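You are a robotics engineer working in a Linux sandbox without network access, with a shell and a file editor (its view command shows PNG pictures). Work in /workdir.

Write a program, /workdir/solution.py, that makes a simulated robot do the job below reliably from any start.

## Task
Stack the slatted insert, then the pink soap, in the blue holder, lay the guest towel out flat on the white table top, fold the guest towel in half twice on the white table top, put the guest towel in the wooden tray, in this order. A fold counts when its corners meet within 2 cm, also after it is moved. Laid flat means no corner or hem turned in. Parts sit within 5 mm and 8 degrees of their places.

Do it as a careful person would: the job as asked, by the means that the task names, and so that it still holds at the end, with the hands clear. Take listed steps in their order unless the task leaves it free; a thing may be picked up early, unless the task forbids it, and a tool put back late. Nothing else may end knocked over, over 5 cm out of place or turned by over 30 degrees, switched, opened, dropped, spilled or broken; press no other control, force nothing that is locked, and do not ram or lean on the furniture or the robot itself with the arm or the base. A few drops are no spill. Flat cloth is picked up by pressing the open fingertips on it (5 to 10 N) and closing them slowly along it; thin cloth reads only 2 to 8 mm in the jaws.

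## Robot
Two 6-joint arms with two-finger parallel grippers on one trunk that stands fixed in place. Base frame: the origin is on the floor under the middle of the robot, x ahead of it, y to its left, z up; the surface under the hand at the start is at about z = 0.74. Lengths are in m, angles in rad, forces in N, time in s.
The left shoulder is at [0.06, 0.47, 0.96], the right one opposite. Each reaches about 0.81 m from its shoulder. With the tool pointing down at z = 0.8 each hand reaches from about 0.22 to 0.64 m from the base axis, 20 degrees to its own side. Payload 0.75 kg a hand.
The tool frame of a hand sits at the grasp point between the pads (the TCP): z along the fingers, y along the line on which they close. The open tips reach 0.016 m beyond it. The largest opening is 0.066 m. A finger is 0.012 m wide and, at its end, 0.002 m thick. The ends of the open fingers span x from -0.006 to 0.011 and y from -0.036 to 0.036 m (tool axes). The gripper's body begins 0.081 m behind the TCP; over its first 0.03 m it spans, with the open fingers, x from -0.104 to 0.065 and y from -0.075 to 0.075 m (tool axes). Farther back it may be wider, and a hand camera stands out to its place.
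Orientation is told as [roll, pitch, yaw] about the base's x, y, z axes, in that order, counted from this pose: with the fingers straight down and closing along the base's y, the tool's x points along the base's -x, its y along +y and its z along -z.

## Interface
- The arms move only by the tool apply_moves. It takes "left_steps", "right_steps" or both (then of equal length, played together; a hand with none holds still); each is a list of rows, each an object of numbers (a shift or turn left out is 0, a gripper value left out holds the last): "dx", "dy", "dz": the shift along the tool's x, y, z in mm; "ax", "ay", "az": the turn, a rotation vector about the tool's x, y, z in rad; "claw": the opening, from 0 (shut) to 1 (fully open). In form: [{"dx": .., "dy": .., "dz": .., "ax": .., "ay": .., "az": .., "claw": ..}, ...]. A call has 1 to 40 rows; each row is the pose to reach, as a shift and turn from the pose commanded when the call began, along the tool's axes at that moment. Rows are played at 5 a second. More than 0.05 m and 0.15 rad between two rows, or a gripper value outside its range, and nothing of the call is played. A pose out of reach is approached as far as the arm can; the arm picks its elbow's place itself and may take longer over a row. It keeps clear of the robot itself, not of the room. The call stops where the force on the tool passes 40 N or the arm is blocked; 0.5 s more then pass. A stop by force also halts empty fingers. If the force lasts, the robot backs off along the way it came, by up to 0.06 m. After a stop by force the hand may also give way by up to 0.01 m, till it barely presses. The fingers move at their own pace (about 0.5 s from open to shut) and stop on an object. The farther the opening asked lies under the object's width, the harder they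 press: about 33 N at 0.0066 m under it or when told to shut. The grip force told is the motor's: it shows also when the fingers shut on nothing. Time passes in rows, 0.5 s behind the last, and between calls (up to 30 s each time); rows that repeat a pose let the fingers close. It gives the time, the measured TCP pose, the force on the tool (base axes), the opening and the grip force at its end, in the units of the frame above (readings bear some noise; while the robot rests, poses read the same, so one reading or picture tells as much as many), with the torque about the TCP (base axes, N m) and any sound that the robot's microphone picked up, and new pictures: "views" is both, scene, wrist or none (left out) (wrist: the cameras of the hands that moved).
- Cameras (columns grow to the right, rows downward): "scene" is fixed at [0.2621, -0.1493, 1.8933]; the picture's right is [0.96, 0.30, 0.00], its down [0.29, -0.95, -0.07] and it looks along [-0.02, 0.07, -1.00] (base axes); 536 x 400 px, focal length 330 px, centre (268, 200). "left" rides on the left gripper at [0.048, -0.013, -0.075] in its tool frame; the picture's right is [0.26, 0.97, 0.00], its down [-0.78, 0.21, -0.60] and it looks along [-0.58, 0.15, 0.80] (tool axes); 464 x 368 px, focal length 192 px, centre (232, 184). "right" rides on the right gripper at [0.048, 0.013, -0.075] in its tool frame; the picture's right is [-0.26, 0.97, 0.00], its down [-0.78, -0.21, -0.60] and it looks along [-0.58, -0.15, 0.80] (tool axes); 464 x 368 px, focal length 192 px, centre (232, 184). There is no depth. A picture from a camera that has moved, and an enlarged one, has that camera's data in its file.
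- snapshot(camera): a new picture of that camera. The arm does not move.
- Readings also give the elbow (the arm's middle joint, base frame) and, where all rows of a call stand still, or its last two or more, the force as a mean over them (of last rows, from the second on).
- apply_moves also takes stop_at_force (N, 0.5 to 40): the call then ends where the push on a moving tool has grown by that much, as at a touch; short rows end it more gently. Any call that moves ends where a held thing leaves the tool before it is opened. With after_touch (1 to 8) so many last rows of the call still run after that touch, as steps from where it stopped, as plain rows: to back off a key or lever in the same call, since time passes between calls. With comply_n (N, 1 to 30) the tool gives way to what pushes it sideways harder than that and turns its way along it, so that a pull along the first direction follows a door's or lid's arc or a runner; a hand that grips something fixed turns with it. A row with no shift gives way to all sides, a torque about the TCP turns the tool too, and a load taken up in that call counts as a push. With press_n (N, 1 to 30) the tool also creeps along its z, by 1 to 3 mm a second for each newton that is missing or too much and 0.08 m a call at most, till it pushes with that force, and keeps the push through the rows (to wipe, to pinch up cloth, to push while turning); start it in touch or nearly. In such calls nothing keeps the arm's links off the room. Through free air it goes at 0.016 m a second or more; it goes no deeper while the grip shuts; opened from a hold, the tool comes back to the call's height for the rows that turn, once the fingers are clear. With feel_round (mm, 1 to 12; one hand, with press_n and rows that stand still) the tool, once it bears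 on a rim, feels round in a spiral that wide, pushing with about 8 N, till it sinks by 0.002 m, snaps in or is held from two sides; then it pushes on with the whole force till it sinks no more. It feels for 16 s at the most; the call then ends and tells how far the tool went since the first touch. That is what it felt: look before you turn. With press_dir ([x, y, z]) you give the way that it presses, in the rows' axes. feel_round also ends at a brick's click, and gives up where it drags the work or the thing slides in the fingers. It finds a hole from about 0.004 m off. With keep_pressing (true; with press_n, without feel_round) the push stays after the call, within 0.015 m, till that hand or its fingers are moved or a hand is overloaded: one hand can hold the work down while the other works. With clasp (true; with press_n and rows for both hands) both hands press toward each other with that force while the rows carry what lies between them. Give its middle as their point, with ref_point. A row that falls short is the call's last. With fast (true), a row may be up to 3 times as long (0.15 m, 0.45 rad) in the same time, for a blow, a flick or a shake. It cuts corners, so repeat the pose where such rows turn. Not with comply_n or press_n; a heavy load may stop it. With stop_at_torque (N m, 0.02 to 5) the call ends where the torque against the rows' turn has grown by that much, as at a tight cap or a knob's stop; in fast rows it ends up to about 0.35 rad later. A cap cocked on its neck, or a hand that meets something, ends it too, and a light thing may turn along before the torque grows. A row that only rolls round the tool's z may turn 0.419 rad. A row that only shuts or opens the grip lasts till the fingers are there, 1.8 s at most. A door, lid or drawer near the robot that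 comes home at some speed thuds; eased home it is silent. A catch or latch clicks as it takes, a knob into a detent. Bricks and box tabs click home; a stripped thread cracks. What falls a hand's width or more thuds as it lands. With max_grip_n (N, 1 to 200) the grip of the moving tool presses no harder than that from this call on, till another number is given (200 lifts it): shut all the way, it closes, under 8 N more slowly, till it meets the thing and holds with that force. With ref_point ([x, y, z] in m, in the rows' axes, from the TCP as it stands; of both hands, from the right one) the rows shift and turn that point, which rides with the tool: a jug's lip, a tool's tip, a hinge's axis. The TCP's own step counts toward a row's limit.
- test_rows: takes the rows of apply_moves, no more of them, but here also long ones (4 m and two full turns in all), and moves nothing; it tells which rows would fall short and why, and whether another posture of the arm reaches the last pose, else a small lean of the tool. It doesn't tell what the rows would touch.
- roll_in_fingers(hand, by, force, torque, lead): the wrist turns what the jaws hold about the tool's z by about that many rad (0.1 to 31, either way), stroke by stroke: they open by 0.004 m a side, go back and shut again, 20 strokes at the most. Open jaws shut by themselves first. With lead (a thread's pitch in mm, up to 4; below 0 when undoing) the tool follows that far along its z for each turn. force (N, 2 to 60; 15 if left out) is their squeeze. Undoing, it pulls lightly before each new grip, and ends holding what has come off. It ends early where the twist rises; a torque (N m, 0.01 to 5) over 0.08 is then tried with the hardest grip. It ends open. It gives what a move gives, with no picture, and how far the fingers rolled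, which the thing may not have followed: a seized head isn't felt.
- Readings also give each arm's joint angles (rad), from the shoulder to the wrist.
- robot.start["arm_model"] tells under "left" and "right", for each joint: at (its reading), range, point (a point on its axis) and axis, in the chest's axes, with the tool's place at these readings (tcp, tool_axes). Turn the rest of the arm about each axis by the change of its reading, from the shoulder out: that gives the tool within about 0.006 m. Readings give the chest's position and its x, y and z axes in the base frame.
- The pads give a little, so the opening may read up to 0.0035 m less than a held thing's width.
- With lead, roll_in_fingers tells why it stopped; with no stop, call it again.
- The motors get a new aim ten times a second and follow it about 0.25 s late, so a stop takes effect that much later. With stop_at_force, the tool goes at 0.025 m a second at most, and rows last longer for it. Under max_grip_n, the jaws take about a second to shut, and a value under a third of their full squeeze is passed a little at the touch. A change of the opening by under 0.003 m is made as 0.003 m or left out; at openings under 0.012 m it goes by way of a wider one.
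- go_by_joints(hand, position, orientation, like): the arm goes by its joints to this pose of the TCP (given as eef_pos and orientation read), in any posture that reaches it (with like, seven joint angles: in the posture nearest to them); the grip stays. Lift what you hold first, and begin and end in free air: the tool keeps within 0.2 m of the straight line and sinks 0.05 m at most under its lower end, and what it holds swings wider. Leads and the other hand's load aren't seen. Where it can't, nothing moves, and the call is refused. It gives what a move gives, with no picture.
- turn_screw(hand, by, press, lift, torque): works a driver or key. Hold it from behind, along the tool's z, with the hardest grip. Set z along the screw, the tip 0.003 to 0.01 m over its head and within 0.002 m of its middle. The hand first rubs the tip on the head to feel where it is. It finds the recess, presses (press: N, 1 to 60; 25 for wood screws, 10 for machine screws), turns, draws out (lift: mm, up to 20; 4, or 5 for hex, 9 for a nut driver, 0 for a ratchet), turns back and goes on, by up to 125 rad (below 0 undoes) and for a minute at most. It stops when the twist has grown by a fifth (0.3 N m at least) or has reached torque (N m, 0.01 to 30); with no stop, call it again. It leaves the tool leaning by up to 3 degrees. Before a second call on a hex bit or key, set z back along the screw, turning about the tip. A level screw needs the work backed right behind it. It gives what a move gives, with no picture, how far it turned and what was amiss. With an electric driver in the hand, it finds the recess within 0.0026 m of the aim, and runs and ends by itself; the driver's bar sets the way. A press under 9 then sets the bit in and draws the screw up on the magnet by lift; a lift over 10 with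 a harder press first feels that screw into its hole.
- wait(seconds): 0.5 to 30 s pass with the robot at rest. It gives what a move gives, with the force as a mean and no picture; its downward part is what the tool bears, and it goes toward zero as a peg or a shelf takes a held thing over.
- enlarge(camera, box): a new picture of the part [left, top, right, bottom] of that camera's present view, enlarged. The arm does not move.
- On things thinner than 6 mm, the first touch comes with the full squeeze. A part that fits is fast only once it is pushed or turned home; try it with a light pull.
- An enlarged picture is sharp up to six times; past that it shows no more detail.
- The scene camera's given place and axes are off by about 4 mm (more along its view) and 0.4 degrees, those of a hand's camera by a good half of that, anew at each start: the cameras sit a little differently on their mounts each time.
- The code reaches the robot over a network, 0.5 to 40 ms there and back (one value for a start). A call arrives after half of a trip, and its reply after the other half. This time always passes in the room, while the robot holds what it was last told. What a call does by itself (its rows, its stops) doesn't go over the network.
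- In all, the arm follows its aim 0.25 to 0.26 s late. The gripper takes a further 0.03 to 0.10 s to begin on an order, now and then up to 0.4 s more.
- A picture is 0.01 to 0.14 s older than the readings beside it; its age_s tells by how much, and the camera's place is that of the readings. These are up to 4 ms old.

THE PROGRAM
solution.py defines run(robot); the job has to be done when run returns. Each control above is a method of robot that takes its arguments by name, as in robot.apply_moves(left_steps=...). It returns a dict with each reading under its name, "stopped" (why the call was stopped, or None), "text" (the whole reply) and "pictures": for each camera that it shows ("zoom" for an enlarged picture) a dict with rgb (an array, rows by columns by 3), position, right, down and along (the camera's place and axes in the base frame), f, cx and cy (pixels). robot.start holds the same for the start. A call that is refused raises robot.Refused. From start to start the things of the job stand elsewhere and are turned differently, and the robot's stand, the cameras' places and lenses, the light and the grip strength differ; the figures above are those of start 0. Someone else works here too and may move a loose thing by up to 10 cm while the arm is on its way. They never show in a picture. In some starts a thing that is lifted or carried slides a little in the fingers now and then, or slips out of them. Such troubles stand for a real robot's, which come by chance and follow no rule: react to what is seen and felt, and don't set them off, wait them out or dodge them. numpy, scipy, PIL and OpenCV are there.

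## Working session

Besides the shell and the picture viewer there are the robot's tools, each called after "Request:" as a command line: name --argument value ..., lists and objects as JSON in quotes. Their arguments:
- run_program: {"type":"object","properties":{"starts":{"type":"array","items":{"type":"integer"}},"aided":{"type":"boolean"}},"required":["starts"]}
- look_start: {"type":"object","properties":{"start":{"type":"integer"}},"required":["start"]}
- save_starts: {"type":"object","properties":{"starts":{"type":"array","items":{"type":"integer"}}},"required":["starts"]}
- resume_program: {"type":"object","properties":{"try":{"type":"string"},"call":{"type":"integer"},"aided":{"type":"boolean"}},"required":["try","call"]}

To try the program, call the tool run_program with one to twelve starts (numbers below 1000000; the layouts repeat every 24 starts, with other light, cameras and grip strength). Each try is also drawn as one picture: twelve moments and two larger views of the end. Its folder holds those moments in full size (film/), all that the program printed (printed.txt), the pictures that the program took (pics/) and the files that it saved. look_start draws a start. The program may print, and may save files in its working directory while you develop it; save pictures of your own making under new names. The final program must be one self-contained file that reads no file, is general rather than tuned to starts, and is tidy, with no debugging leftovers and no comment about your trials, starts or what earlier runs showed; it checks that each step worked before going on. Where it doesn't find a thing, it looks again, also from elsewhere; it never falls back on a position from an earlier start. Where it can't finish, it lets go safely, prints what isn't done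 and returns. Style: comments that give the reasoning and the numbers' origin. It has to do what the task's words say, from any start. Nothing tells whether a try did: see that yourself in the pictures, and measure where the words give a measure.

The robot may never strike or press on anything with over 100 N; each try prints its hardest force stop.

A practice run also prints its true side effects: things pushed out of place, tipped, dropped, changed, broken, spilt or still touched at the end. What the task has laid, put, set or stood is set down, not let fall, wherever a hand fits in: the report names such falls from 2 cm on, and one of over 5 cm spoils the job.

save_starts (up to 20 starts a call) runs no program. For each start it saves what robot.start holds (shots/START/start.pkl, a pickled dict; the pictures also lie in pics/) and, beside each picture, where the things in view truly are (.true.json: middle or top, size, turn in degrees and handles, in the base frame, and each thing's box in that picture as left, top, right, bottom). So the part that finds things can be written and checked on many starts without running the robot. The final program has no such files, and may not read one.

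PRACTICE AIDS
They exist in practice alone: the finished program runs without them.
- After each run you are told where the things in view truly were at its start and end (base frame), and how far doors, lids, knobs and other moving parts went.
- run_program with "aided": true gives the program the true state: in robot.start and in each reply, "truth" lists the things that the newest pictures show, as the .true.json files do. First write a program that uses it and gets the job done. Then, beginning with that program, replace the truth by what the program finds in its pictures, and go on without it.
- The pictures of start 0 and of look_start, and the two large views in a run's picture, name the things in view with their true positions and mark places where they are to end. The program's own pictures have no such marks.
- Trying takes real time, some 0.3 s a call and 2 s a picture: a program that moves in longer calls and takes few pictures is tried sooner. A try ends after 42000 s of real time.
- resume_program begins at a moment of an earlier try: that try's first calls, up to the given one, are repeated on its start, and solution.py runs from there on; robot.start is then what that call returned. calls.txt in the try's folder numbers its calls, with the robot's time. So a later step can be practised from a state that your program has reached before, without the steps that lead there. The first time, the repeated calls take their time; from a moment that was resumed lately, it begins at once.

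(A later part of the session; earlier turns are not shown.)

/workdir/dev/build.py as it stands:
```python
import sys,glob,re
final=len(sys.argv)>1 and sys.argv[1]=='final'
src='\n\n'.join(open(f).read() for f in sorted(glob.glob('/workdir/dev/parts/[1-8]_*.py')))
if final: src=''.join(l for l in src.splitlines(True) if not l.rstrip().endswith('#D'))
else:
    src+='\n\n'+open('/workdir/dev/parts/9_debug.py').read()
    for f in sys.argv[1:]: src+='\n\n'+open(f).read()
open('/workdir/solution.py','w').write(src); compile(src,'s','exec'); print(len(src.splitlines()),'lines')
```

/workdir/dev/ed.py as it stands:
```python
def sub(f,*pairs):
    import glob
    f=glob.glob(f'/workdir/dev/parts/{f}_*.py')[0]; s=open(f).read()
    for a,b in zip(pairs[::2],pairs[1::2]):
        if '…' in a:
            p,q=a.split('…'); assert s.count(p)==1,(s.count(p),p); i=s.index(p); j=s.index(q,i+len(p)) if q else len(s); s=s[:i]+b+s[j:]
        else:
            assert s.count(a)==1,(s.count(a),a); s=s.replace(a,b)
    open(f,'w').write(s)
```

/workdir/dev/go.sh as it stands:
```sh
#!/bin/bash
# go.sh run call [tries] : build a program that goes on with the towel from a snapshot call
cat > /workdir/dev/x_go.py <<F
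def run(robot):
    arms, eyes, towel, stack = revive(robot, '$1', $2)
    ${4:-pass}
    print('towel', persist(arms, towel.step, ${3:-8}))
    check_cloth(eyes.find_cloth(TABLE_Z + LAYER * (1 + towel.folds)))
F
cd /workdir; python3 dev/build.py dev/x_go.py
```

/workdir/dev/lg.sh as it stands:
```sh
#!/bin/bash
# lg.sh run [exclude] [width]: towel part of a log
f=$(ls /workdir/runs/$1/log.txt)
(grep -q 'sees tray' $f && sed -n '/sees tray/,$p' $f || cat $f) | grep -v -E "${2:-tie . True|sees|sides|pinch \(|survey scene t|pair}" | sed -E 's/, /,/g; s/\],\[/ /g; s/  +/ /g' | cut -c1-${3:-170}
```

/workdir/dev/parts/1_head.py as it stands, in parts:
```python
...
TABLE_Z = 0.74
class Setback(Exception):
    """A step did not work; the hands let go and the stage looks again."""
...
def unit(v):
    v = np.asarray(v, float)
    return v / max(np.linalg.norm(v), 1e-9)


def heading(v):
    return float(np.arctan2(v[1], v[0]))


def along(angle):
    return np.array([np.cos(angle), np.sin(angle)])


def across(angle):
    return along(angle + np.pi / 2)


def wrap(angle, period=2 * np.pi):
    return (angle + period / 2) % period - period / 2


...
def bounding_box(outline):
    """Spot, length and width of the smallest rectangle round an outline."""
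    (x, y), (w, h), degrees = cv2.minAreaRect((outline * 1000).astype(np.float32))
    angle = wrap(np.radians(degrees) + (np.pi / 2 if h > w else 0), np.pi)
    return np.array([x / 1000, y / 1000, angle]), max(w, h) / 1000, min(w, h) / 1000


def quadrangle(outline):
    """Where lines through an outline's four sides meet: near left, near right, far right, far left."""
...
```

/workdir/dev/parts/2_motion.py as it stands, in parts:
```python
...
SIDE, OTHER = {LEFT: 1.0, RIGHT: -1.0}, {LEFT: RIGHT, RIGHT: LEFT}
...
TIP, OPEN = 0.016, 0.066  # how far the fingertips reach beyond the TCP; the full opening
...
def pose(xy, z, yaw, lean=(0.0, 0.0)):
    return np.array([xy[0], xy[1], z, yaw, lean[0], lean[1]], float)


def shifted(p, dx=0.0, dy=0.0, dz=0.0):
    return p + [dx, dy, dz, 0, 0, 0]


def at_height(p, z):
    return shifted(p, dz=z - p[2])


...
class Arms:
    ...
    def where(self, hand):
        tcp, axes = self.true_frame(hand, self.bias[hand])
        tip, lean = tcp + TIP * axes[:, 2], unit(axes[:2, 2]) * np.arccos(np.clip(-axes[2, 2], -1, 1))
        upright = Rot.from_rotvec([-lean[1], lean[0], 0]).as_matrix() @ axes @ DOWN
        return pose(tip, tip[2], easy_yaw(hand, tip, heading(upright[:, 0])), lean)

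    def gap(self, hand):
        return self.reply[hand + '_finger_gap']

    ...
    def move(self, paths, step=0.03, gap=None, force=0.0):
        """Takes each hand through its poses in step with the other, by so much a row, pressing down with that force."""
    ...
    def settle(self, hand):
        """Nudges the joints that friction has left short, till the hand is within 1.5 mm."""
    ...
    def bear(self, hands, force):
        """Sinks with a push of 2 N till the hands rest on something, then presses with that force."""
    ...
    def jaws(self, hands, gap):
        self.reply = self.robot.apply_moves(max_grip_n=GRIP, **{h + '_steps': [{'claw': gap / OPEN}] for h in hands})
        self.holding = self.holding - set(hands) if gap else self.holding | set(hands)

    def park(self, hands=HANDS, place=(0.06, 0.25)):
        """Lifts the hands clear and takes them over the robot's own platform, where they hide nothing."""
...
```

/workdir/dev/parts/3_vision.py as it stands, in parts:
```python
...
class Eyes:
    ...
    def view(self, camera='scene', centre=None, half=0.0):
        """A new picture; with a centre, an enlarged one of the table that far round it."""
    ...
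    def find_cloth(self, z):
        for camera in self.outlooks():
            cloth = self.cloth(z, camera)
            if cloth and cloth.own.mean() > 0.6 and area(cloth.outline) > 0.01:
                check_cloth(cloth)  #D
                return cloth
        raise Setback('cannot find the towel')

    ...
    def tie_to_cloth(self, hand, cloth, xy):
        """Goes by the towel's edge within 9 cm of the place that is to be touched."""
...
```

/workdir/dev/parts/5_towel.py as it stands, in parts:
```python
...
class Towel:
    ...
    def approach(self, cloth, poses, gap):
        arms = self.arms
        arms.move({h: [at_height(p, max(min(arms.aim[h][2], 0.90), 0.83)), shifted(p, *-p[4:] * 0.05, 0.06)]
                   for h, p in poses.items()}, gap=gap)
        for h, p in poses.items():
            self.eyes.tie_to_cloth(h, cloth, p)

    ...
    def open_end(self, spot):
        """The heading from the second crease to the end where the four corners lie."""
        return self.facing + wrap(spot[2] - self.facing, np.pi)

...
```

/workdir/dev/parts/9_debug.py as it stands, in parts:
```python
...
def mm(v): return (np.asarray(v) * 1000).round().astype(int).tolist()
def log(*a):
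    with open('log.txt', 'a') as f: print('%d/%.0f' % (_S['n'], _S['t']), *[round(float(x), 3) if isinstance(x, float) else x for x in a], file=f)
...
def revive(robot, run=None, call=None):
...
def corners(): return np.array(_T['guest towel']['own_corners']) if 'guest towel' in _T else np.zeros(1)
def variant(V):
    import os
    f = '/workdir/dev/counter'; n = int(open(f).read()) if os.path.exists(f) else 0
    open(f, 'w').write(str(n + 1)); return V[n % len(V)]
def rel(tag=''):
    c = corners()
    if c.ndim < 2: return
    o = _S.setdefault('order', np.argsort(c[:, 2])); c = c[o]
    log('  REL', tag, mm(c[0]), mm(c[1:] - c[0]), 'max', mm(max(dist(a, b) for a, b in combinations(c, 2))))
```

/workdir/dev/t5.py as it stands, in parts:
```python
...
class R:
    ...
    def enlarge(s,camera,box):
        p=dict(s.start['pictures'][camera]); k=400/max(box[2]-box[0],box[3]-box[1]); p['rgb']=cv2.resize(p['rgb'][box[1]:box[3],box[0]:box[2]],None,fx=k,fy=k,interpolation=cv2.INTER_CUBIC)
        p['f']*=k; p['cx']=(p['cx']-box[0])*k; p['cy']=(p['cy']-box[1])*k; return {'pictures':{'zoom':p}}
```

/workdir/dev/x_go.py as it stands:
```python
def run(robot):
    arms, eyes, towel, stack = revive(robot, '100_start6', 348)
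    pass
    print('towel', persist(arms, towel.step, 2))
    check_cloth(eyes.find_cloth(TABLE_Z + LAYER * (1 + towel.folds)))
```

View /workdir/m1.png

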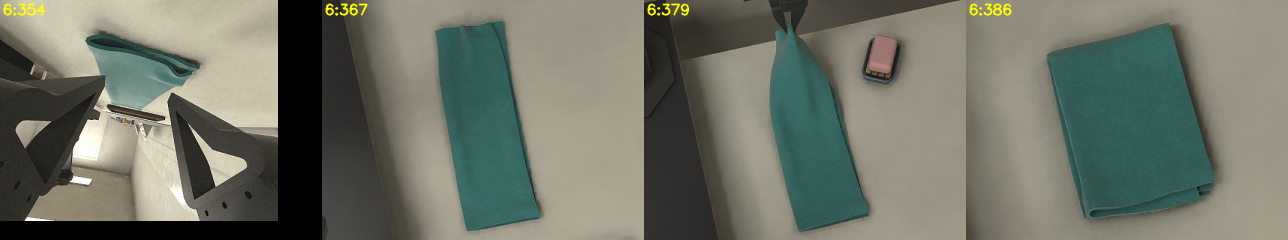

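```bash
cd /workdir && cat dev/exp069.py; grep -A12 "^def pinch" dev/dbg.py; for r in runs/06[3-9]_*; do echo "== $r $(grep -h -E 'variant' $r/solution.py | head -2 | cut -c1-150)"; head -7 $r/printed.txt | cut -c1-130; done
```

```text
import sys; sys.path.insert(0,'/workdir/dev')
from dbg import *
def run(robot):
    a=Arms(robot); d=D(a); L,R='left','right'
    for h in HANDS: a.sync(h)
    op,dep,tilt,zr,short=variant([(.058,.012,.8,.80,.035),(.058,.012,.6,.79,.035)])
    def rep(t):
        C=quiet(d,c=(.4,.2,.75))
        if t: print(t,mm(C-C[1]),mm(C[1]),a.gap(L),d.truth['guest towel']['top_z'])
        return C
    rep('start'); Q=by_place(quadrangle(View(d.zoom).outlines('towel',.747)[0]))
    e1,e0=(Q[1]+Q[2])/2,(Q[0]+Q[3])/2; u=unit(e1-e0); n=np.array([-u[1],u[0]]); Ln=dist(e0,e1); yaw=heading(u)
    at=lambda s,z,t,k=0:pose(e0+u*s+n*(.006+k),z,yaw,u*t)
    pinch(d,{L:at(dep,.746,.8)},op=op,f=7,grip=15)
    a.move({L:[at(-.03,.78,.7),at(-.14,.86,.5)]})
    C=rep('dragged'); low=C[np.argsort(C[:,2])[:2],:2].mean(0); s1=(low-e0)@u; k=(low-Q[2])@n; print('s1',s1,k)
    a.move({L:[at(s1-.30,.88,.3,k),at(s1-.20,.89,-.2,k),at(s1-.12,.86,-tilt*.8,k),at(s1-short,zr,-tilt,k)]},views='wrist')
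    d.st(L); print(a.reply['left_joint angles'])
    rep('held')
    a.jaws([L],.066,1,views='wrist'); a.move({L:at(s1+.0,zr+.05,-tilt*.7,k)},step=.01); 
    a.move({L:[at(s1-.05,.95,0),pose([.2,.47],1.05,0)]})
    rep('end')
def pinch(d,P,op=.04,depth=.014,rows=8,views=None):
    a=d.a; V={'views':views} if views else {}
    a.move({h:[at_height(p,.85),at_height(p,.765)] for h,p in P.items()},gap=op); 
    for h in P: d.st(h,'hover')
    a.settle(list(P))
    for h in P: d.st(h,'settled')
    a.move({h:at_height(p,TABLE_Z-depth) for h,p in P.items()},step=.008,**V)
    for h in P: d.st(h,'down')
    a.jaws(list(P),0.,rows); a.jaws(list(P),0.,1,**V)
    for h in P: d.st(h,'shut')
def pinch(d,P,op=.04,force=5,rows=4,views=None):
    a=d.a; V={'views':views} if views else {}
    a.move({h:[at_height(p,max(.82,min(.9,a.aim[h][2]))),at_height(p,.77)] for h,p in P.items()},gap=op); 
    a.move({h:at_height(p,.754+.011*np.linalg.norm(p[4:])) for h,p in P.items()},step=.005)
    a.settle(list(P),.002,2); a.touch(list(P)); a.press(list(P),force)
    for h in P: d.st(h,'down')
    a.jaws(list(P),0.,rows,**V)
    for h in P: d.st(h,'shut')
def seq(*L): return {h:[l[h] for l in L] for h in L[0]}
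def outward(h,xy,yaw):
    az=azimuth(h,xy); yaw=az+np.clip(wrap(yaw-az),-2.8,2.8)
    for dy in np.arange(0,3,.1):
        y=yaw+np.sign(az-yaw)*dy
--
def pinch2(d,P,op=.04,f=4,grip=15,views=None):
    a=d.a; V={'views':views} if views else {}
    a.move({h:[at_height(p,max(.82,min(.9,a.aim[h][2]))),at_height(p,.77)] for h,p in P.items()},gap=op); 
    a.move({h:at_height(p,p[2]+.014+.011*np.linalg.norm(p[4:])) for h,p in P.items()},step=.005)
    a.settle(list(P),.002,2); bear(a,list(P),f)
    for h in P: d.st(h,'down')
    if views:
        for h in P: a.robot.snapshot(camera=h)
    a.jaws(list(P),0.,1,max_grip_n=grip,**V)
    for h in P: d.st(h,'shut')

def pinch(d,P,op=.04,f=7,grip=15,rows=1,views=None,quiet=False,high=.82):
    a=d.a; V={'views':views} if views else {}
    a.move({h:[at_height(p,max(high,min(.9,a.aim[h][2]))),shifted(p,dz=.03)] for h,p in P.items()},gap=op); 
    a.move({h:shifted(p,dz=.006+.011*np.linalg.norm(p[4:])) for h,p in P.items()},step=.005)
    a.bear(list(P),f)
    o={h:'e%s z%.1f F%.0f'%(np.round((a.where(h)-a.aim[h])[:2]*1000).astype(int),(a.where(h)[2]-.74)*1000,a.reply[h+'_contact_force'][2]) for h in P}
    if views:
        for h in P: a.robot.snapshot(camera=h)
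    a.jaws(list(P),0.,rows,max_grip_n=grip,**V)
    for h in P:
        o[h]+=' gap%.1f %.0fN'%(a.gap(h)*1000,a.reply[h+'_gripper_force'])
        if not quiet: print('pinch',h,o[h])
    return o
== runs/063_start3     tilt,=variant([(0,),(.5,)])
variant 1 (0.5,)
pinch left e[-2  1] z9.0 F8 gap12.2 11N
pinch right e[-1 -2] z4.0 F7 gap9.6 15N
shut [[0, 0, 0], [-7, 9, 4], [-218, 4, 5], [-219, -5, 0]] [503, 182, 743] 0.0122 0.0096 0.78
hang [[0, 0, 0], [9, 17, 29], [-19, 17, 17], [-15, 9, 12]] [456, 160, 784] 0.01 0.0096 0.933
 right t 257.8 at [ 0.472  0.018  0.902 -1.333  0.409  0.353] err [  0   0  -8  -8 -15 -11] F [4.8, 5.9, -1.4] gap 0.0096 14.0
   !! None ['row 3 (row 3: joint 6 at its end (1 is at the shoulder); short by 0.009 m and 0.017 rad)']
== runs/064_start3     op,dep,tilt,zr=variant([(.055,.010,.8,.80),(.055,.016,.8,.82),(.064,.010,.8,.82),(.045,.012,.8,.80)])
variant 0 (0.055, 0.01, 0.8, 0.8)
pinch left e[3 1] z14.1 F10 gap13.7 10N
 crease -15.1 -4.5deg -> [66, -16] crease -6.1 -3.0degheld [[-45, 120, 38], [0, 0, 0], [-3, 6, 6], [-30, 105, 55]] [467, -60, 743]
end [[2, 99, 23], [0, 0, 0], [-1, 5, 6], [-4, 8, 23]] [467, -60, 743] 0.0599 0.796
 crease -6.1 -3.3deg[201, 141]
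== runs/065_start3     op,dep,tilt,zr=variant([(.055,.010,.8,.80),(.055,.016,.8,.82),(.064,.010,.8,.82),(.045,.012,.8,.80)])
variant 1 (0.055, 0.016, 0.8, 0.82)
pinch left e[2 1] z14.4 F11 gap7.8 16N
 crease -6.2 -4.5degheld [[-14, 132, 70], [0, 0, 0], [-2, 5, 6], [-9, 116, 71]] [467, -60, 743] 0.0059 0.842
end [[15, 104, 24], [0, 0, 0], [-2, 5, 6], [7, 83, 43]] [467, -60, 743] 0.0603 0.789
 crease -6.2 -4.1deg[201, 148]
== runs/066_start3     op,dep,tilt,zr=variant([(.055,.010,.8,.80),(.055,.016,.8,.82),(.064,.010,.8,.82),(.045,.012,.8,.80)])
variant 2 (0.064, 0.01, 0.8, 0.82)
pinch left e[3 1] z13.9 F10 gap14.4 12N
 crease -1.6 -3.6degheld [[-25, 132, 57], [0, 0, 0], [-2, 5, 6], [-16, 118, 59]] [467, -62, 743] 0.0104 0.836
end [[6, 111, 22], [0, 0, 0], [-2, 5, 5], [8, 82, 39]] [468, -62, 744] 0.0603 0.791
 crease -1.8 -3.8deg[199, 142]
== runs/067_start3     op,dep,tilt,zr=variant([(.055,.010,.8,.80),(.055,.016,.8,.82),(.064,.010,.8,.82),(.045,.012,.8,.80)])
variant 3 (0.045, 0.012, 0.8, 0.8)
pinch left e[3 1] z14.3 F10 gap4.8 17N
 crease -46.3 -32.0deg -> [50, -112] crease -20.8 -10.4deg -> [27, -148] crease -12.1 -15.6deg -> [18, -202] crease 4.6 -9.2deghel
end [[-76, 0, 15], [0, 0, 0], [-3, 4, 6], [-257, -46, -2]] [456, -57, 743] 0.0599 0.769
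 crease 4.3 -9.0deg[264, 214]
== runs/068_start3     op,dep,tilt,zr,short=variant([(.058,.012,.8,.80,.035),(.058,.012,.6,.79,.035)])
variant 0 (0.058, 0.012, 0.8, 0.8, 0.035)
start [[-1, 397, -1], [0, 0, 0], [-3, 5, 5], [3, 392, 7]] [467, -65, 744] 0.0403 0.76
pinch left e[2 1] z14.2 F10 gap13.7 13N
dragged [[-51, 371, 61], [0, 0, 0], [-2, 5, 6], [-44, 365, 69]] [465, 129, 743] 0.0104 0.869
s1 0.19720388707109648 -0.004505803166449841
 left t 238.2 at [ 0.403  0.165  0.801 -1.58   0.002  0.791] err [ 0 -2  1 -7  0 -9] F [-3.7, 5.4, 2.5] gap 0.0104 13.3
[0.929, 1.058, 0.0, 0.862, -0.463, 1.869, -0.639]
== runs/069_start3     op,dep,tilt,zr,short=variant([(.058,.012,.8,.80,.035),(.058,.012,.6,.79,.035)])
variant 1 (0.058, 0.012, 0.6, 0.79, 0.035)
start [[-1, 397, -1], [0, 0, 0], [-3, 5, 5], [3, 392, 7]] [467, -65, 744] 0.0403 0.76
pinch left e[2 1] z14.1 F10 gap14.4 11N
dragged [[-55, 366, 61], [0, 0, 0], [-3, 5, 6], [-48, 356, 66]] [467, 132, 743] 0.0104 0.871
s1 0.1941998362217264 -0.003013932362928673
 left t 237.2 at [ 0.405  0.17   0.791 -1.574  0.002  0.595] err [ 0  1  1  0  0 -5] F [-3.1, 4.0, 2.2] gap 0.0104 13.3
[0.885, 0.904, 0.0, 1.112, -0.365, 1.606, -0.613]
```

```bash
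cd /workdir/dev && echo 0 > counter && cat > x2.py <<'E'
def run(robot):
    arms, eyes, towel, stack = revive(robot, '100_start6', 348)
    op, dep, f, lean = v = variant([(.066, .016, 6, .8), (.066, .016, 12, .8), (.066, .024, 12, .8)]); log(v)
    cloth = eyes.find_cloth(TABLE_Z + .01)
    near_left, near_right, far_right, far_left = quadrangle(cloth.outline)
    left, right = (near_left + far_left) / 2, (near_right + far_right) / 2
    way = heading(right - left)
    def on_strip(end, ahead, z, pitch): return pose(end + along(way) * ahead + across(way) * 0.006, z, way, along(way) * pitch)
    p = on_strip(left, dep, TABLE_Z + .006, lean)
    Z = lambda: arms.robot.enlarge(camera=LEFT, box=[120, 60, 340, 230])
    arms.move({LEFT: [at_height(p, .9), shifted(p, dz=.03)]}, gap=op)
    arms.move({LEFT: shifted(p, dz=.016)}, step=.005); arms.bear([LEFT], f); Z(); log(mm(arms.where(LEFT) - p), arms.reply['left_contact_force'])
    arms.jaws([LEFT], 0.); Z(); log(arms.gap(LEFT) * 1000, mm(arms.where(LEFT) - p))
    arms.move({LEFT: shifted(arms.aim[LEFT], dz=0.03)}, step=0.01); Z(); log(arms.gap(LEFT) * 1000, mm(corners()[1:3]))
E
cd ..; python3 dev/build.py dev/x2.py
```

```text
1296 lines
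```

Request:
resume_program --try "100_start6" --call 348 --aided true

```text
start 6: the program ran to its end; ended at 515 s after 16 calls; force stops 0; side effects: guest towel is still touched; picture: runs/104_start6/film.png
truly, at the start (base frame, m): soap holder middle [0.526, 0.171, 0.748], turned 62.0 degrees; slatted insert middle [0.624, 0.336, 0.748], turned 39.0 degrees; guest soap middle [0.545, -0.054, 0.753], turned -126.0 degrees; guest towel middle [0.297, 0.215, 0.758], its own corners [[0.284, 0.311, 0.743], [0.249, 0.185, 0.743], [0.359, 0.044, 0.743], [0.371, 0.322, 0.743]], 34% lying open; white table top top [0.52, -0.12, 0.74], turned -90.0 degrees; towel tray top [0.433, -0.378, 0.746], turned -89.0 degrees; wooden tray middle [0.433, -0.378, 0.751], turned -89.0 degrees
truly, at the end (base frame, m): soap holder middle [0.566, 0.427, 0.748], turned 63.0 degrees; slatted insert middle [0.566, 0.427, 0.754], turned 63.0 degrees; guest soap middle [0.566, 0.426, 0.776], turned 63.0 degrees; guest towel middle [0.389, 0.009, 0.751], its own corners [[0.446, -0.19, 0.745], [0.43, 0.206, 0.743], [0.421, 0.199, 0.75], [0.447, -0.187, 0.752]], 45% lying open; white table top top [0.52, -0.12, 0.74], turned -90.0 degrees; towel tray top [0.433, -0.378, 0.746], turned -89.0 degrees
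```

Request:
resume_program --try "100_start6" --call 348 --aided true

```text
start 6: the program ran to its end; ended at 515 s after 16 calls; force stops 0; side effects: guest towel is still touched; picture: runs/105_start6/film.png
truly, at the start (base frame, m): soap holder middle [0.526, 0.171, 0.748], turned 62.0 degrees; slatted insert middle [0.624, 0.336, 0.748], turned 39.0 degrees; guest soap middle [0.545, -0.054, 0.753], turned -126.0 degrees; guest towel middle [0.297, 0.215, 0.758], its own corners [[0.284, 0.311, 0.743], [0.249, 0.185, 0.743], [0.359, 0.044, 0.743], [0.371, 0.322, 0.743]], 34% lying open; white table top top [0.52, -0.12, 0.74], turned -90.0 degrees; towel tray top [0.433, -0.378, 0.746], turned -89.0 degrees; wooden tray middle [0.433, -0.378, 0.751], turned -89.0 degrees
truly, at the end (base frame, m): soap holder middle [0.566, 0.427, 0.748], turned 63.0 degrees; slatted insert middle [0.566, 0.427, 0.754], turned 63.0 degrees; guest soap middle [0.566, 0.426, 0.776], turned 63.0 degrees; guest towel middle [0.388, 0.009, 0.751], its own corners [[0.447, -0.189, 0.745], [0.418, 0.203, 0.743], [0.421, 0.2, 0.747], [0.448, -0.186, 0.752]], 45% lying open; white table top top [0.52, -0.12, 0.74], turned -90.0 degrees; towel tray top [0.433, -0.378, 0.746], turned -89.0 degrees
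```

Request:
resume_program --try "100_start6" --call 348 --aided true

```text
start 6: the program ran to its end; ended at 514 s after 15 calls; force stops 0; side effects: guest towel is still touched; picture: runs/106_start6/film.png
truly, at the start (base frame, m): soap holder middle [0.526, 0.171, 0.748], turned 62.0 degrees; slatted insert middle [0.624, 0.336, 0.748], turned 39.0 degrees; guest soap middle [0.545, -0.054, 0.753], turned -126.0 degrees; guest towel middle [0.297, 0.215, 0.758], its own corners [[0.284, 0.311, 0.743], [0.249, 0.185, 0.743], [0.359, 0.044, 0.743], [0.371, 0.322, 0.743]], 34% lying open; white table top top [0.52, -0.12, 0.74], turned -90.0 degrees; towel tray top [0.433, -0.378, 0.746], turned -89.0 degrees; wooden tray middle [0.433, -0.378, 0.751], turned -89.0 degrees
truly, at the end (base frame, m): soap holder middle [0.566, 0.427, 0.748], turned 63.0 degrees; slatted insert middle [0.566, 0.427, 0.754], turned 63.0 degrees; guest soap middle [0.566, 0.426, 0.776], turned 63.0 degrees; guest towel middle [0.386, 0.008, 0.75], its own corners [[0.446, -0.19, 0.745], [0.417, 0.201, 0.744], [0.418, 0.194, 0.75], [0.448, -0.187, 0.752]], 46% lying open; white table top top [0.52, -0.12, 0.74], turned -90.0 degrees; towel tray top [0.433, -0.378, 0.746], turned -89.0 degrees
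```

```bash
cd /workdir && for r in 104 105 106; do dev/lg.sh "$r*" 'cloth'; done; python3 dev/pp.py 3 0.7 104s6:0-999w 105s6:0-999w 106s6:0-999w
```

```text
350/500 (0.066,0.016,6,0.8)
360/509 [2,3,5,-18,2,14] [0.3,-1.5,10.1]
362/513 13.3 [0,3,6,-31,-4,18]
364/515 8.7 [[430,206,743 421,199,750]]
350/500 (0.066,0.016,12,0.8)
360/509 [1,4,5,-38,1,28] [1.6,-2.7,16.4]
362/513 14.1 [-2,4,5,-63,-11,37]
364/515 9.1 [[418,203,743 421,200,747]]
350/500 (0.066,0.024,12,0.8)
359/509 [0,4,5,-45,-6,29] [1.0,-2.1,16.4]
361/512 17.1 [-3,4,5,-60,-13,37]
363/514 12.2 [[417,201,744 418,194,750]]
```

View /workdir/m1.png

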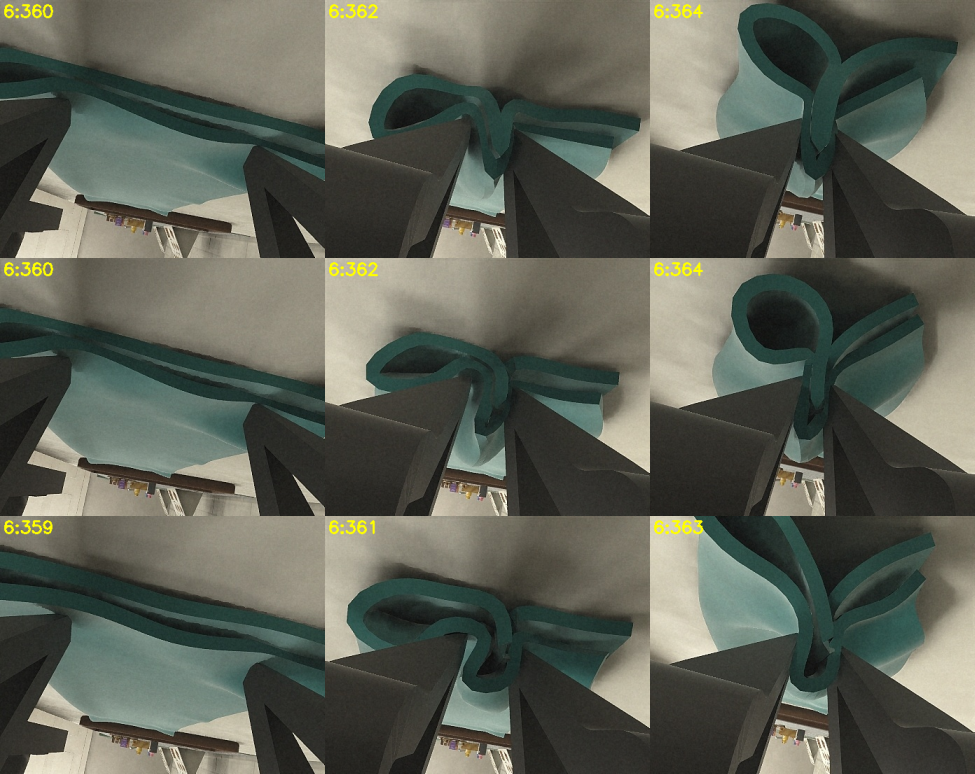

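```bash
cd /workdir; cd dev && echo 0 > counter && cat > x3.py <<'E'
def run(robot):
    run_, call, h, dep, f, lean, off = v = variant([('103_start6', 385, RIGHT, .024, 12, .8, .02), ('103_start6', 385, RIGHT, .024, 22, .8, .02), ('100_start6', 412, LEFT, .022, 18, .8, .04)]); log(v)
    arms, eyes, towel, stack = revive(robot, run_, call)
    cloth = eyes.find_cloth(TABLE_Z + .015); rel()
    near_left, near_right, far_right, far_left = quadrangle(cloth.outline)
    a, b = (near_right, far_right) if h == RIGHT else (near_left, far_left)
    way = heading(b - a) - SIDE[h] * np.pi / 2
    p = pose((a + b) / 2 + unit(b - a) * off + along(way) * dep, TABLE_Z + .015, way, along(way) * lean)
    Z = lambda: arms.robot.enlarge(camera=h, box=[120, 60, 340, 230])
    arms.move({h: [pose(p, .92, way, p[4:] / 2), shifted(p, dz=.04)]}, gap=OPEN)
    arms.move({h: shifted(p, dz=.02)}, step=.005); arms.bear([h], f); Z(); log(mm(arms.where(h) - p), arms.reply[h + '_contact_force'])
    arms.jaws([h], 0.); Z(); log(arms.gap(h) * 1000, mm(arms.where(h) - p)); rel()
    arms.move({h: shifted(arms.aim[h], dz=0.04)}, step=0.01)
    arms.move({h: shifted(arms.aim[h], *along(way) * -.1)}, step=0.015); Z(); log(arms.gap(h) * 1000); rel()
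    arms.move({h: shifted(arms.aim[h], *along(way) * -.02, -.03)}, step=0.01); arms.jaws([h], OPEN)
    arms.move({h: shifted(arms.aim[h], dz=0.03)}, step=0.01); Z(); rel()
E
cd ..; python3 dev/build.py dev/x3.py
```

```text
1298 lines
```

Request:
resume_program --try "103_start6" --call 385 --aided true

```text
start 6: the program ran to its end; ended at 572 s after 22 calls; force stops 0; side effects: none; picture: runs/107_start6/film.png
truly, at the start (base frame, m): soap holder middle [0.526, 0.171, 0.748], turned 62.0 degrees; slatted insert middle [0.624, 0.336, 0.748], turned 39.0 degrees; guest soap middle [0.545, -0.054, 0.753], turned -126.0 degrees; guest towel middle [0.297, 0.215, 0.758], its own corners [[0.284, 0.311, 0.743], [0.249, 0.185, 0.743], [0.359, 0.044, 0.743], [0.371, 0.322, 0.743]], 34% lying open; white table top top [0.52, -0.12, 0.74], turned -90.0 degrees; towel tray top [0.433, -0.378, 0.746], turned -89.0 degrees; wooden tray middle [0.433, -0.378, 0.751], turned -89.0 degrees
truly, at the end (base frame, m): soap holder middle [0.566, 0.427, 0.748], turned 63.0 degrees; slatted insert middle [0.566, 0.427, 0.754], turned 63.0 degrees; guest soap middle [0.566, 0.426, 0.776], turned 63.0 degrees; guest towel middle [0.401, 0.083, 0.755], its own corners [[0.485, 0.007, 0.746], [0.447, -0.01, 0.753], [0.426, -0.021, 0.754], [0.412, 0.0, 0.748]], 26% lying open; white table top top [0.52, -0.12, 0.74], turned -90.0 degrees; towel tray top [0.433, -0.378, 0.746], turned -89.0 degrees; wooden tray middle [0.433, -0.378, 0.751], turned -89.0 degrees
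```

Request:
resume_program --try "103_start6" --call 385 --aided true

```text
start 6: the program ran to its end; ended at 571 s after 21 calls; force stops 0; side effects: none; picture: runs/108_start6/film.png
truly, at the start (base frame, m): soap holder middle [0.526, 0.171, 0.748], turned 62.0 degrees; slatted insert middle [0.624, 0.336, 0.748], turned 39.0 degrees; guest soap middle [0.545, -0.054, 0.753], turned -126.0 degrees; guest towel middle [0.297, 0.215, 0.758], its own corners [[0.284, 0.311, 0.743], [0.249, 0.185, 0.743], [0.359, 0.044, 0.743], [0.371, 0.322, 0.743]], 34% lying open; white table top top [0.52, -0.12, 0.74], turned -90.0 degrees; towel tray top [0.433, -0.378, 0.746], turned -89.0 degrees; wooden tray middle [0.433, -0.378, 0.751], turned -89.0 degrees
truly, at the end (base frame, m): soap holder middle [0.566, 0.427, 0.748], turned 63.0 degrees; slatted insert middle [0.566, 0.427, 0.754], turned 63.0 degrees; guest soap middle [0.566, 0.426, 0.776], turned 63.0 degrees; guest towel middle [0.393, 0.08, 0.752], its own corners [[0.44, -0.02, 0.743], [0.455, -0.014, 0.758], [0.431, -0.025, 0.751], [0.445, -0.016, 0.749]], 26% lying open; white table top top [0.52, -0.12, 0.74], turned -90.0 degrees; towel tray top [0.433, -0.378, 0.746], turned -89.0 degrees; wooden tray middle [0.433, -0.378, 0.751], turned -89.0 degrees
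```

Request:
resume_program --try "100_start6" --call 412 --aided true

```text
start 6: the program ran to its end; ended at 609 s after 21 calls; force stops 0; side effects: none; picture: runs/109_start6/film.png
truly, at the start (base frame, m): soap holder middle [0.526, 0.171, 0.748], turned 62.0 degrees; slatted insert middle [0.624, 0.336, 0.748], turned 39.0 degrees; guest soap middle [0.545, -0.054, 0.753], turned -126.0 degrees; guest towel middle [0.297, 0.215, 0.758], its own corners [[0.284, 0.311, 0.743], [0.249, 0.185, 0.743], [0.359, 0.044, 0.743], [0.371, 0.322, 0.743]], 34% lying open; white table top top [0.52, -0.12, 0.74], turned -90.0 degrees; towel tray top [0.433, -0.378, 0.746], turned -89.0 degrees; wooden tray middle [0.433, -0.378, 0.751], turned -89.0 degrees
truly, at the end (base frame, m): soap holder middle [0.566, 0.427, 0.748], turned 63.0 degrees; slatted insert middle [0.566, 0.427, 0.754], turned 63.0 degrees; guest soap middle [0.566, 0.426, 0.776], turned 63.0 degrees; guest towel middle [0.415, 0.175, 0.753], its own corners [[0.482, 0.256, 0.745], [0.471, 0.269, 0.755], [0.492, 0.248, 0.754], [0.487, 0.255, 0.751]], 27% lying open; white table top top [0.52, -0.12, 0.74], turned -90.0 degrees; towel tray top [0.433, -0.378, 0.746], turned -89.0 degrees
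```

```bash
cd /workdir && for r in 107 108 109; do dev/lg.sh "$r*" 'cloth'; done; python3 dev/pp.py 4 0.65 107s6:0-999w 108s6:0-999w 109s6:0-999w
```

```text
0/0 ('103_start6',385,'right',0.024,12,0.8,0.02)
389/550 REL [459,108,745] [[1,4,5 -13,-5,7 6,9,13]] max 24
398/562 [-1,-2,4,50,4,-32] [2.9,5.2,10.1]
400/565 26.2 [-5,-1,3,64,-4,-34]
400/565 REL [432,105,742] [[2,4,4 -13,-1,3 6,7,9]] max 21
403/568 14.8
403/568 REL [489,22,747] [[-75,-9,17 -81,-18,35 -69,-7,22]] max 83
407/572 REL [485,7,746] [[-73,-7,2 -59,-28,8 -38,-17,7]] max 73
0/0 ('103_start6',385,'right',0.024,22,0.8,0.02)
389/550 REL [459,108,745] [[1,4,5 -13,-5,7 6,9,13]] max 24
397/561 [-1,-1,3,84,13,-42] [3.2,7.6,23.0]
399/564 30.0 [-11,0,2,114,-10,-56]
399/564 REL [427,107,741] [[4,4,4 -11,-2,4 8,7,9]] max 21
402/568 16.3
402/568 REL [414,10,762] [[5,3,5 -7,-5,19 10,7,8]] max 21
406/571 REL [440,-20,743] [[5,4,6 -9,-5,8 15,6,15]] max 26
0/0 ('100_start6',412,'left',0.022,18,0.8,0.04)
416/588 REL [503,133,745] [[-3,2,6 3,-12,10 -14,4,15]] max 23
424/598 [0,5,4,-69,-9,43] [2.7,-2.2,20.0]
426/602 18.6 [-3,5,2,-96,-14,59]
426/602 REL [477,132,743] [[-5,0,8 2,-8,9 -17,4,6]] max 22
429/606 16.3
429/606 REL [442,224,750] [[10,0,8 19,-8,17 4,5,22]] max 21
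433/609 REL [482,256,745] [[5,-1,6 10,-8,9 -11,13,10]] max 30
```

View /workdir/m1.png

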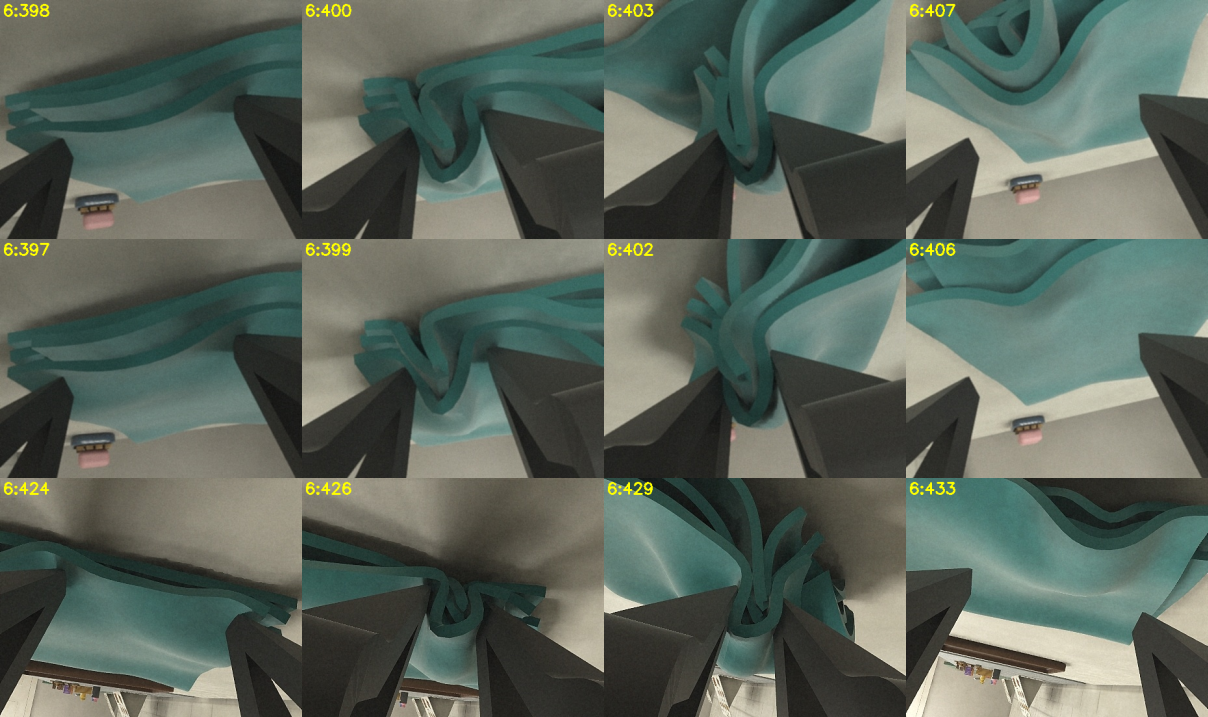

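```bash
cd /workdir; cd dev && python3 - <<'E'
from ed import sub
sub(5,"""    def approach(self, cloth, poses, gap):…    def abreast""",'''    def approach(self, cloth, poses, gap):
        """Ties the hands to the cloth from above: a camera that leans far sees the edge too glancingly."""
        arms = self.arms
        over = {h: pose(p[:2] - p[4:] * 0.03, p[2] + 0.06, p[3], p[4:] / 3) for h, p in poses.items()}
        arms.move({h: [at_height(p, max(min(arms.aim[h][2], 0.90), 0.83)), p] for h, p in over.items()}, gap=gap)
        for h, p in poses.items():
            self.eyes.tie_to_cloth(h, cloth, p)

    def pinch(self, cloth, poses, layers=1):
        """Presses the open fingertips down, closes them, and makes sure that they hold cloth. A second
        layer comes along only with the full opening and a press that keeps it from sliding under the first."""
        arms, (gap, force, least) = self.arms, (0.059, 6.0, 0.0015) if layers == 1 else (OPEN, 12.0, 0.007)
        self.approach(cloth, poses, gap)
        arms.move({h: shifted(p, dz=0.03) for h, p in poses.items()}, step=0.015)
        arms.move({h: shifted(p, dz=0.007 + 0.011 * np.linalg.norm(p[4:])) for h, p in poses.items()}, step=0.005)
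        arms.bear(poses, force)
        log('  pinch', *[(h[0], mm(p), mm(arms.where(h) - p)[:3], arms.reply[h + '_contact_force'][2]) for h, p in poses.items()])  #D
        arms.jaws(poses, 0.0)
        arms.move({h: shifted(arms.aim[h], dz=0.02) for h in poses}, step=0.01)
        log('  gaps', mm([arms.gap(h) * 10 for h in poses]))  #D
        if any(arms.gap(h) < least for h in poses):
            raise Setback('the pinch did not take the cloth')

''',"on_strip(left, 0.017, TABLE_Z + 0.006, 0.8)}, least=0.007)","on_strip(left, 0.018, TABLE_Z + 0.006, 0.8)}, layers=2)")
E
./go.sh 100_start6 348 2
```

```text
1289 lines
```

Request:
resume_program --try "100_start6" --call 348 --aided true

```text
start 6: the program ran to its end; ended at 550 s after 39 calls; force stops 0; side effects: none; picture: runs/110_start6/film.png
truly, at the start (base frame, m): soap holder middle [0.526, 0.171, 0.748], turned 62.0 degrees; slatted insert middle [0.624, 0.336, 0.748], turned 39.0 degrees; guest soap middle [0.545, -0.054, 0.753], turned -126.0 degrees; guest towel middle [0.297, 0.215, 0.758], its own corners [[0.284, 0.311, 0.743], [0.249, 0.185, 0.743], [0.359, 0.044, 0.743], [0.371, 0.322, 0.743]], 34% lying open; white table top top [0.52, -0.12, 0.74], turned -90.0 degrees; towel tray top [0.433, -0.378, 0.746], turned -89.0 degrees; wooden tray middle [0.433, -0.378, 0.751], turned -89.0 degrees
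truly, at the end (base frame, m): soap holder middle [0.566, 0.427, 0.748], turned 63.0 degrees; slatted insert middle [0.566, 0.427, 0.754], turned 63.0 degrees; guest soap middle [0.566, 0.426, 0.776], turned 63.0 degrees; guest towel middle [0.421, 0.064, 0.752], its own corners [[0.51, 0.132, 0.744], [0.504, 0.139, 0.762], [0.51, 0.142, 0.755], [0.507, 0.134, 0.75]], 26% lying open; white table top top [0.52, -0.12, 0.74], turned -90.0 degrees; towel tray top [0.433, -0.378, 0.746], turned -89.0 degrees
towel False
```

```bash
cd /workdir && dev/lg.sh '110*' 'sides|survey'; python3 dev/pp.py 5 0.55 110s6:353-356w,357-999z
```

```text
352/500 cloth 0.502 [394,-4,1519] [401,143] TRUE 0.52 [[445,-198,746 464,198,747 459,190,751 447,-194,753]]
354/504 tie l True [-1,-3,4,-8,-2,-1] rest [1,2] 86
360/510 pinch ('l',[408,174,746,-1619,-38,-799 0,3,9],17.4)
362/516 gaps [87]
365/518 cloth 0.446 [392,325,-1571] [430,141] TRUE 0.41 [[453,119,746 390,486,801 397,484,809 454,123,752]]
365/518 end [391,111] -1.57 0.009
372/530 cloth 0.263 [394,199,-1543] [204,148] TRUE 0.27 [[453,112,744 460,117,762 462,111,756 454,115,750]]
374/530 extent [115,691] -1552
376/534 tie l True [-2,0,0,-8,-3,-9] rest [1,2] 62
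387/550 cloth 0.262 [429,53,75] [202,150] TRUE 0.26 [[510,132,744 504,139,762 510,142,755 507,134,750]]
387/550 cloth 0.262 [429,53,75] [202,150] TRUE 0.26 [[510,132,744 504,139,762 510,142,755 507,134,750]]
```

View /workdir/m1.png

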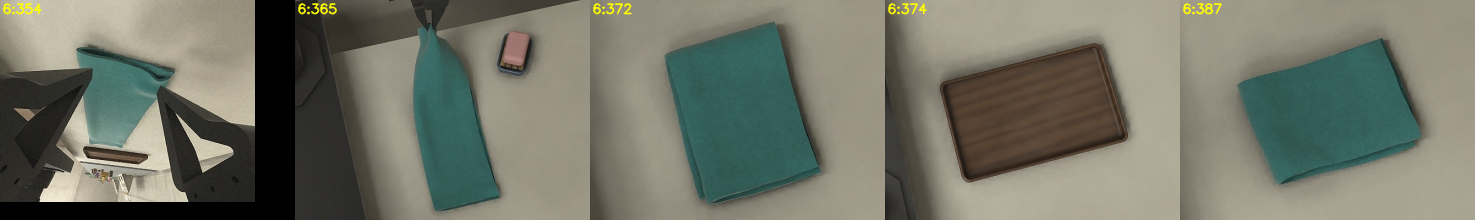

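```bash
cd /workdir; cd dev && echo 0 > counter && cat > x4.py <<'E'
V = [('S', .95, .05, .008, .03), ('S', .85, .066, .02, .03), ('P', .15, .05, 15, .03), ('P', .12, .066, 15, .03)]
def run(robot):
    mode, lean, op, x, off = v = variant(V); log(v); R = RIGHT
    arms, eyes, towel, stack = revive(robot, '110_start6', 386)
    cloth = eyes.find_cloth(TABLE_Z + .015); rel()
    def tell(t, pic=True):
        arms.robot.enlarge(camera=R, box=[120, 60, 340, 230]) if pic else arms.robot.snapshot(camera='scene'); rel(t + ' g%.1f' % (arms.gap(R) * 1000))
    spot, _, width = bounding_box(cloth.outline); end = towel.open_end(spot); way = end + np.pi / 2; u = along(way)
    crease = spot[:2] - u * width / 2 + along(end) * off
    def S(s, z, gap): half = gap / 2 + .002; return pose(crease + u * (s + half * np.cos(lean)), z + half * np.sin(lean), way - np.pi / 2, u * lean)
    out = S(-.012 if mode == 'S' else -.006, TABLE_Z + (.005 if mode == 'S' else .02), op)
    arms.move({R: pose(out, 0.92, out[3], out[4:] / 3)})
    towel.approach(cloth, {R: out}, op)
    arms.move({R: shifted(out, dz=.025)}, step=.015); arms.move({R: out}, step=0.006); arms.settle(R)
    if mode == 'S':
        arms.bear([R], 0.5); z = TABLE_Z + .005 + arms.aim[R][2] - out[2]
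        arms.move({R: S(x, z, op)}, step=0.005); tell('in')
        if op < .06:
            for g in (.038, .026, .016): arms.move({R: S(x, z + .002, g)}, step=0.003, gap=g)
    else:
        arms.bear([R], x); tell('in')
    arms.jaws([R], 0.); tell('shut')
    tray = towel.tray; axis = wrap(tray[2], np.pi); square = axis + np.pi / 2
    def T(a, b, z, t): return pose(tray[:2] + along(axis) * a + across(axis) * (b + (.03 if mode == 'P' else 0)), z, t - np.pi / 2, along(t) * lean)
    zc = .805
    arms.move({R: [at_height(arms.aim[R], zc), T(off, .16, zc, square)]}, step=.015); tell('drag')
    arms.move({R: [T(off, -.02, zc - .005, square), T(off, -.05, .772, square)]}, step=.012)
    arms.jaws([R], .035 if mode == 'S' else op)
    arms.move({R: [T(off, -.08, .795, square), T(off, -.10, .88, square)]}, step=.015)
    arms.park(); eyes.view(); eyes.view('scene', tray, .19); rel('end')
E
cd ..; python3 dev/build.py dev/x4.py
```

```text
1314 lines
```

Request:
resume_program --try "110_start6" --call 386 --aided true

```text
start 6: the program ran to its end; ended at 584 s after 27 calls; force stops 0; side effects: none; picture: runs/111_start6/film.png
truly, at the start (base frame, m): soap holder middle [0.526, 0.171, 0.748], turned 62.0 degrees; slatted insert middle [0.624, 0.336, 0.748], turned 39.0 degrees; guest soap middle [0.545, -0.054, 0.753], turned -126.0 degrees; guest towel middle [0.297, 0.215, 0.758], its own corners [[0.284, 0.311, 0.743], [0.249, 0.185, 0.743], [0.359, 0.044, 0.743], [0.371, 0.322, 0.743]], 34% lying open; white table top top [0.52, -0.12, 0.74], turned -90.0 degrees; towel tray top [0.433, -0.378, 0.746], turned -89.0 degrees; wooden tray middle [0.433, -0.378, 0.751], turned -89.0 degrees
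truly, at the end (base frame, m): soap holder middle [0.566, 0.427, 0.748], turned 63.0 degrees; slatted insert middle [0.566, 0.427, 0.754], turned 63.0 degrees; guest soap middle [0.566, 0.426, 0.776], turned 63.0 degrees; guest towel middle [0.46, -0.357, 0.761], its own corners [[0.566, -0.327, 0.75], [0.566, -0.328, 0.768], [0.573, -0.327, 0.761], [0.568, -0.327, 0.756]], 26% lying open; white table top top [0.52, -0.12, 0.74], turned -90.0 degrees; towel tray top [0.433, -0.378, 0.746], turned -89.0 degrees
```

Request:
resume_program --try "110_start6" --call 386 --aided true

```text
start 6: the program ran to its end; ended at 587 s after 27 calls; force stops 0; side effects: none; picture: runs/112_start6/film.png
truly, at the start (base frame, m): soap holder middle [0.526, 0.171, 0.748], turned 62.0 degrees; slatted insert middle [0.624, 0.336, 0.748], turned 39.0 degrees; guest soap middle [0.545, -0.054, 0.753], turned -126.0 degrees; guest towel middle [0.297, 0.215, 0.758], its own corners [[0.284, 0.311, 0.743], [0.249, 0.185, 0.743], [0.359, 0.044, 0.743], [0.371, 0.322, 0.743]], 34% lying open; white table top top [0.52, -0.12, 0.74], turned -90.0 degrees; towel tray top [0.433, -0.378, 0.746], turned -89.0 degrees; wooden tray middle [0.433, -0.378, 0.751], turned -89.0 degrees
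truly, at the end (base frame, m): soap holder middle [0.566, 0.427, 0.748], turned 63.0 degrees; slatted insert middle [0.566, 0.427, 0.754], turned 63.0 degrees; guest soap middle [0.566, 0.426, 0.776], turned 63.0 degrees; guest towel middle [0.439, -0.378, 0.759], its own corners [[0.533, -0.307, 0.753], [0.531, -0.318, 0.767], [0.538, -0.32, 0.761], [0.531, -0.327, 0.755]], 27% lying open; white table top top [0.52, -0.12, 0.74], turned -90.0 degrees; towel tray top [0.433, -0.378, 0.746], turned -89.0 degrees
```

Request:
resume_program --try "110_start6" --call 386 --aided true

```text
start 6: the program ran to its end; ended at 587 s after 31 calls; force stops 0; side effects: none; picture: runs/113_start6/film.png
truly, at the start (base frame, m): soap holder middle [0.526, 0.171, 0.748], turned 62.0 degrees; slatted insert middle [0.624, 0.336, 0.748], turned 39.0 degrees; guest soap middle [0.545, -0.054, 0.753], turned -126.0 degrees; guest towel middle [0.297, 0.215, 0.758], its own corners [[0.284, 0.311, 0.743], [0.249, 0.185, 0.743], [0.359, 0.044, 0.743], [0.371, 0.322, 0.743]], 34% lying open; white table top top [0.52, -0.12, 0.74], turned -90.0 degrees; towel tray top [0.433, -0.378, 0.746], turned -89.0 degrees; wooden tray middle [0.433, -0.378, 0.751], turned -89.0 degrees
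truly, at the end (base frame, m): soap holder middle [0.566, 0.427, 0.748], turned 63.0 degrees; slatted insert middle [0.566, 0.427, 0.754], turned 63.0 degrees; guest soap middle [0.566, 0.426, 0.776], turned 63.0 degrees; guest towel middle [0.446, -0.346, 0.762], its own corners [[0.55, -0.296, 0.759], [0.55, -0.309, 0.766], [0.556, -0.312, 0.759], [0.548, -0.315, 0.755]], 27% lying open; white table top top [0.52, -0.12, 0.74], turned -90.0 degrees; towel tray top [0.433, -0.378, 0.746], turned -89.0 degrees
```

Request:
resume_program --try "110_start6" --call 386 --aided true

```text
start 6: the program ran to its end; ended at 585 s after 27 calls; force stops 0; side effects: none; picture: runs/114_start6/film.png
truly, at the start (base frame, m): soap holder middle [0.526, 0.171, 0.748], turned 62.0 degrees; slatted insert middle [0.624, 0.336, 0.748], turned 39.0 degrees; guest soap middle [0.545, -0.054, 0.753], turned -126.0 degrees; guest towel middle [0.297, 0.215, 0.758], its own corners [[0.284, 0.311, 0.743], [0.249, 0.185, 0.743], [0.359, 0.044, 0.743], [0.371, 0.322, 0.743]], 34% lying open; white table top top [0.52, -0.12, 0.74], turned -90.0 degrees; towel tray top [0.433, -0.378, 0.746], turned -89.0 degrees; wooden tray middle [0.433, -0.378, 0.751], turned -89.0 degrees
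truly, at the end (base frame, m): soap holder middle [0.566, 0.427, 0.748], turned 63.0 degrees; slatted insert middle [0.566, 0.427, 0.754], turned 63.0 degrees; guest soap middle [0.566, 0.426, 0.776], turned 63.0 degrees; guest towel middle [0.437, -0.362, 0.76], its own corners [[0.536, -0.312, 0.751], [0.532, -0.304, 0.767], [0.542, -0.307, 0.762], [0.536, -0.314, 0.756]], 25% lying open; white table top top [0.52, -0.12, 0.74], turned -90.0 degrees; towel tray top [0.433, -0.378, 0.746], turned -89.0 degrees
```

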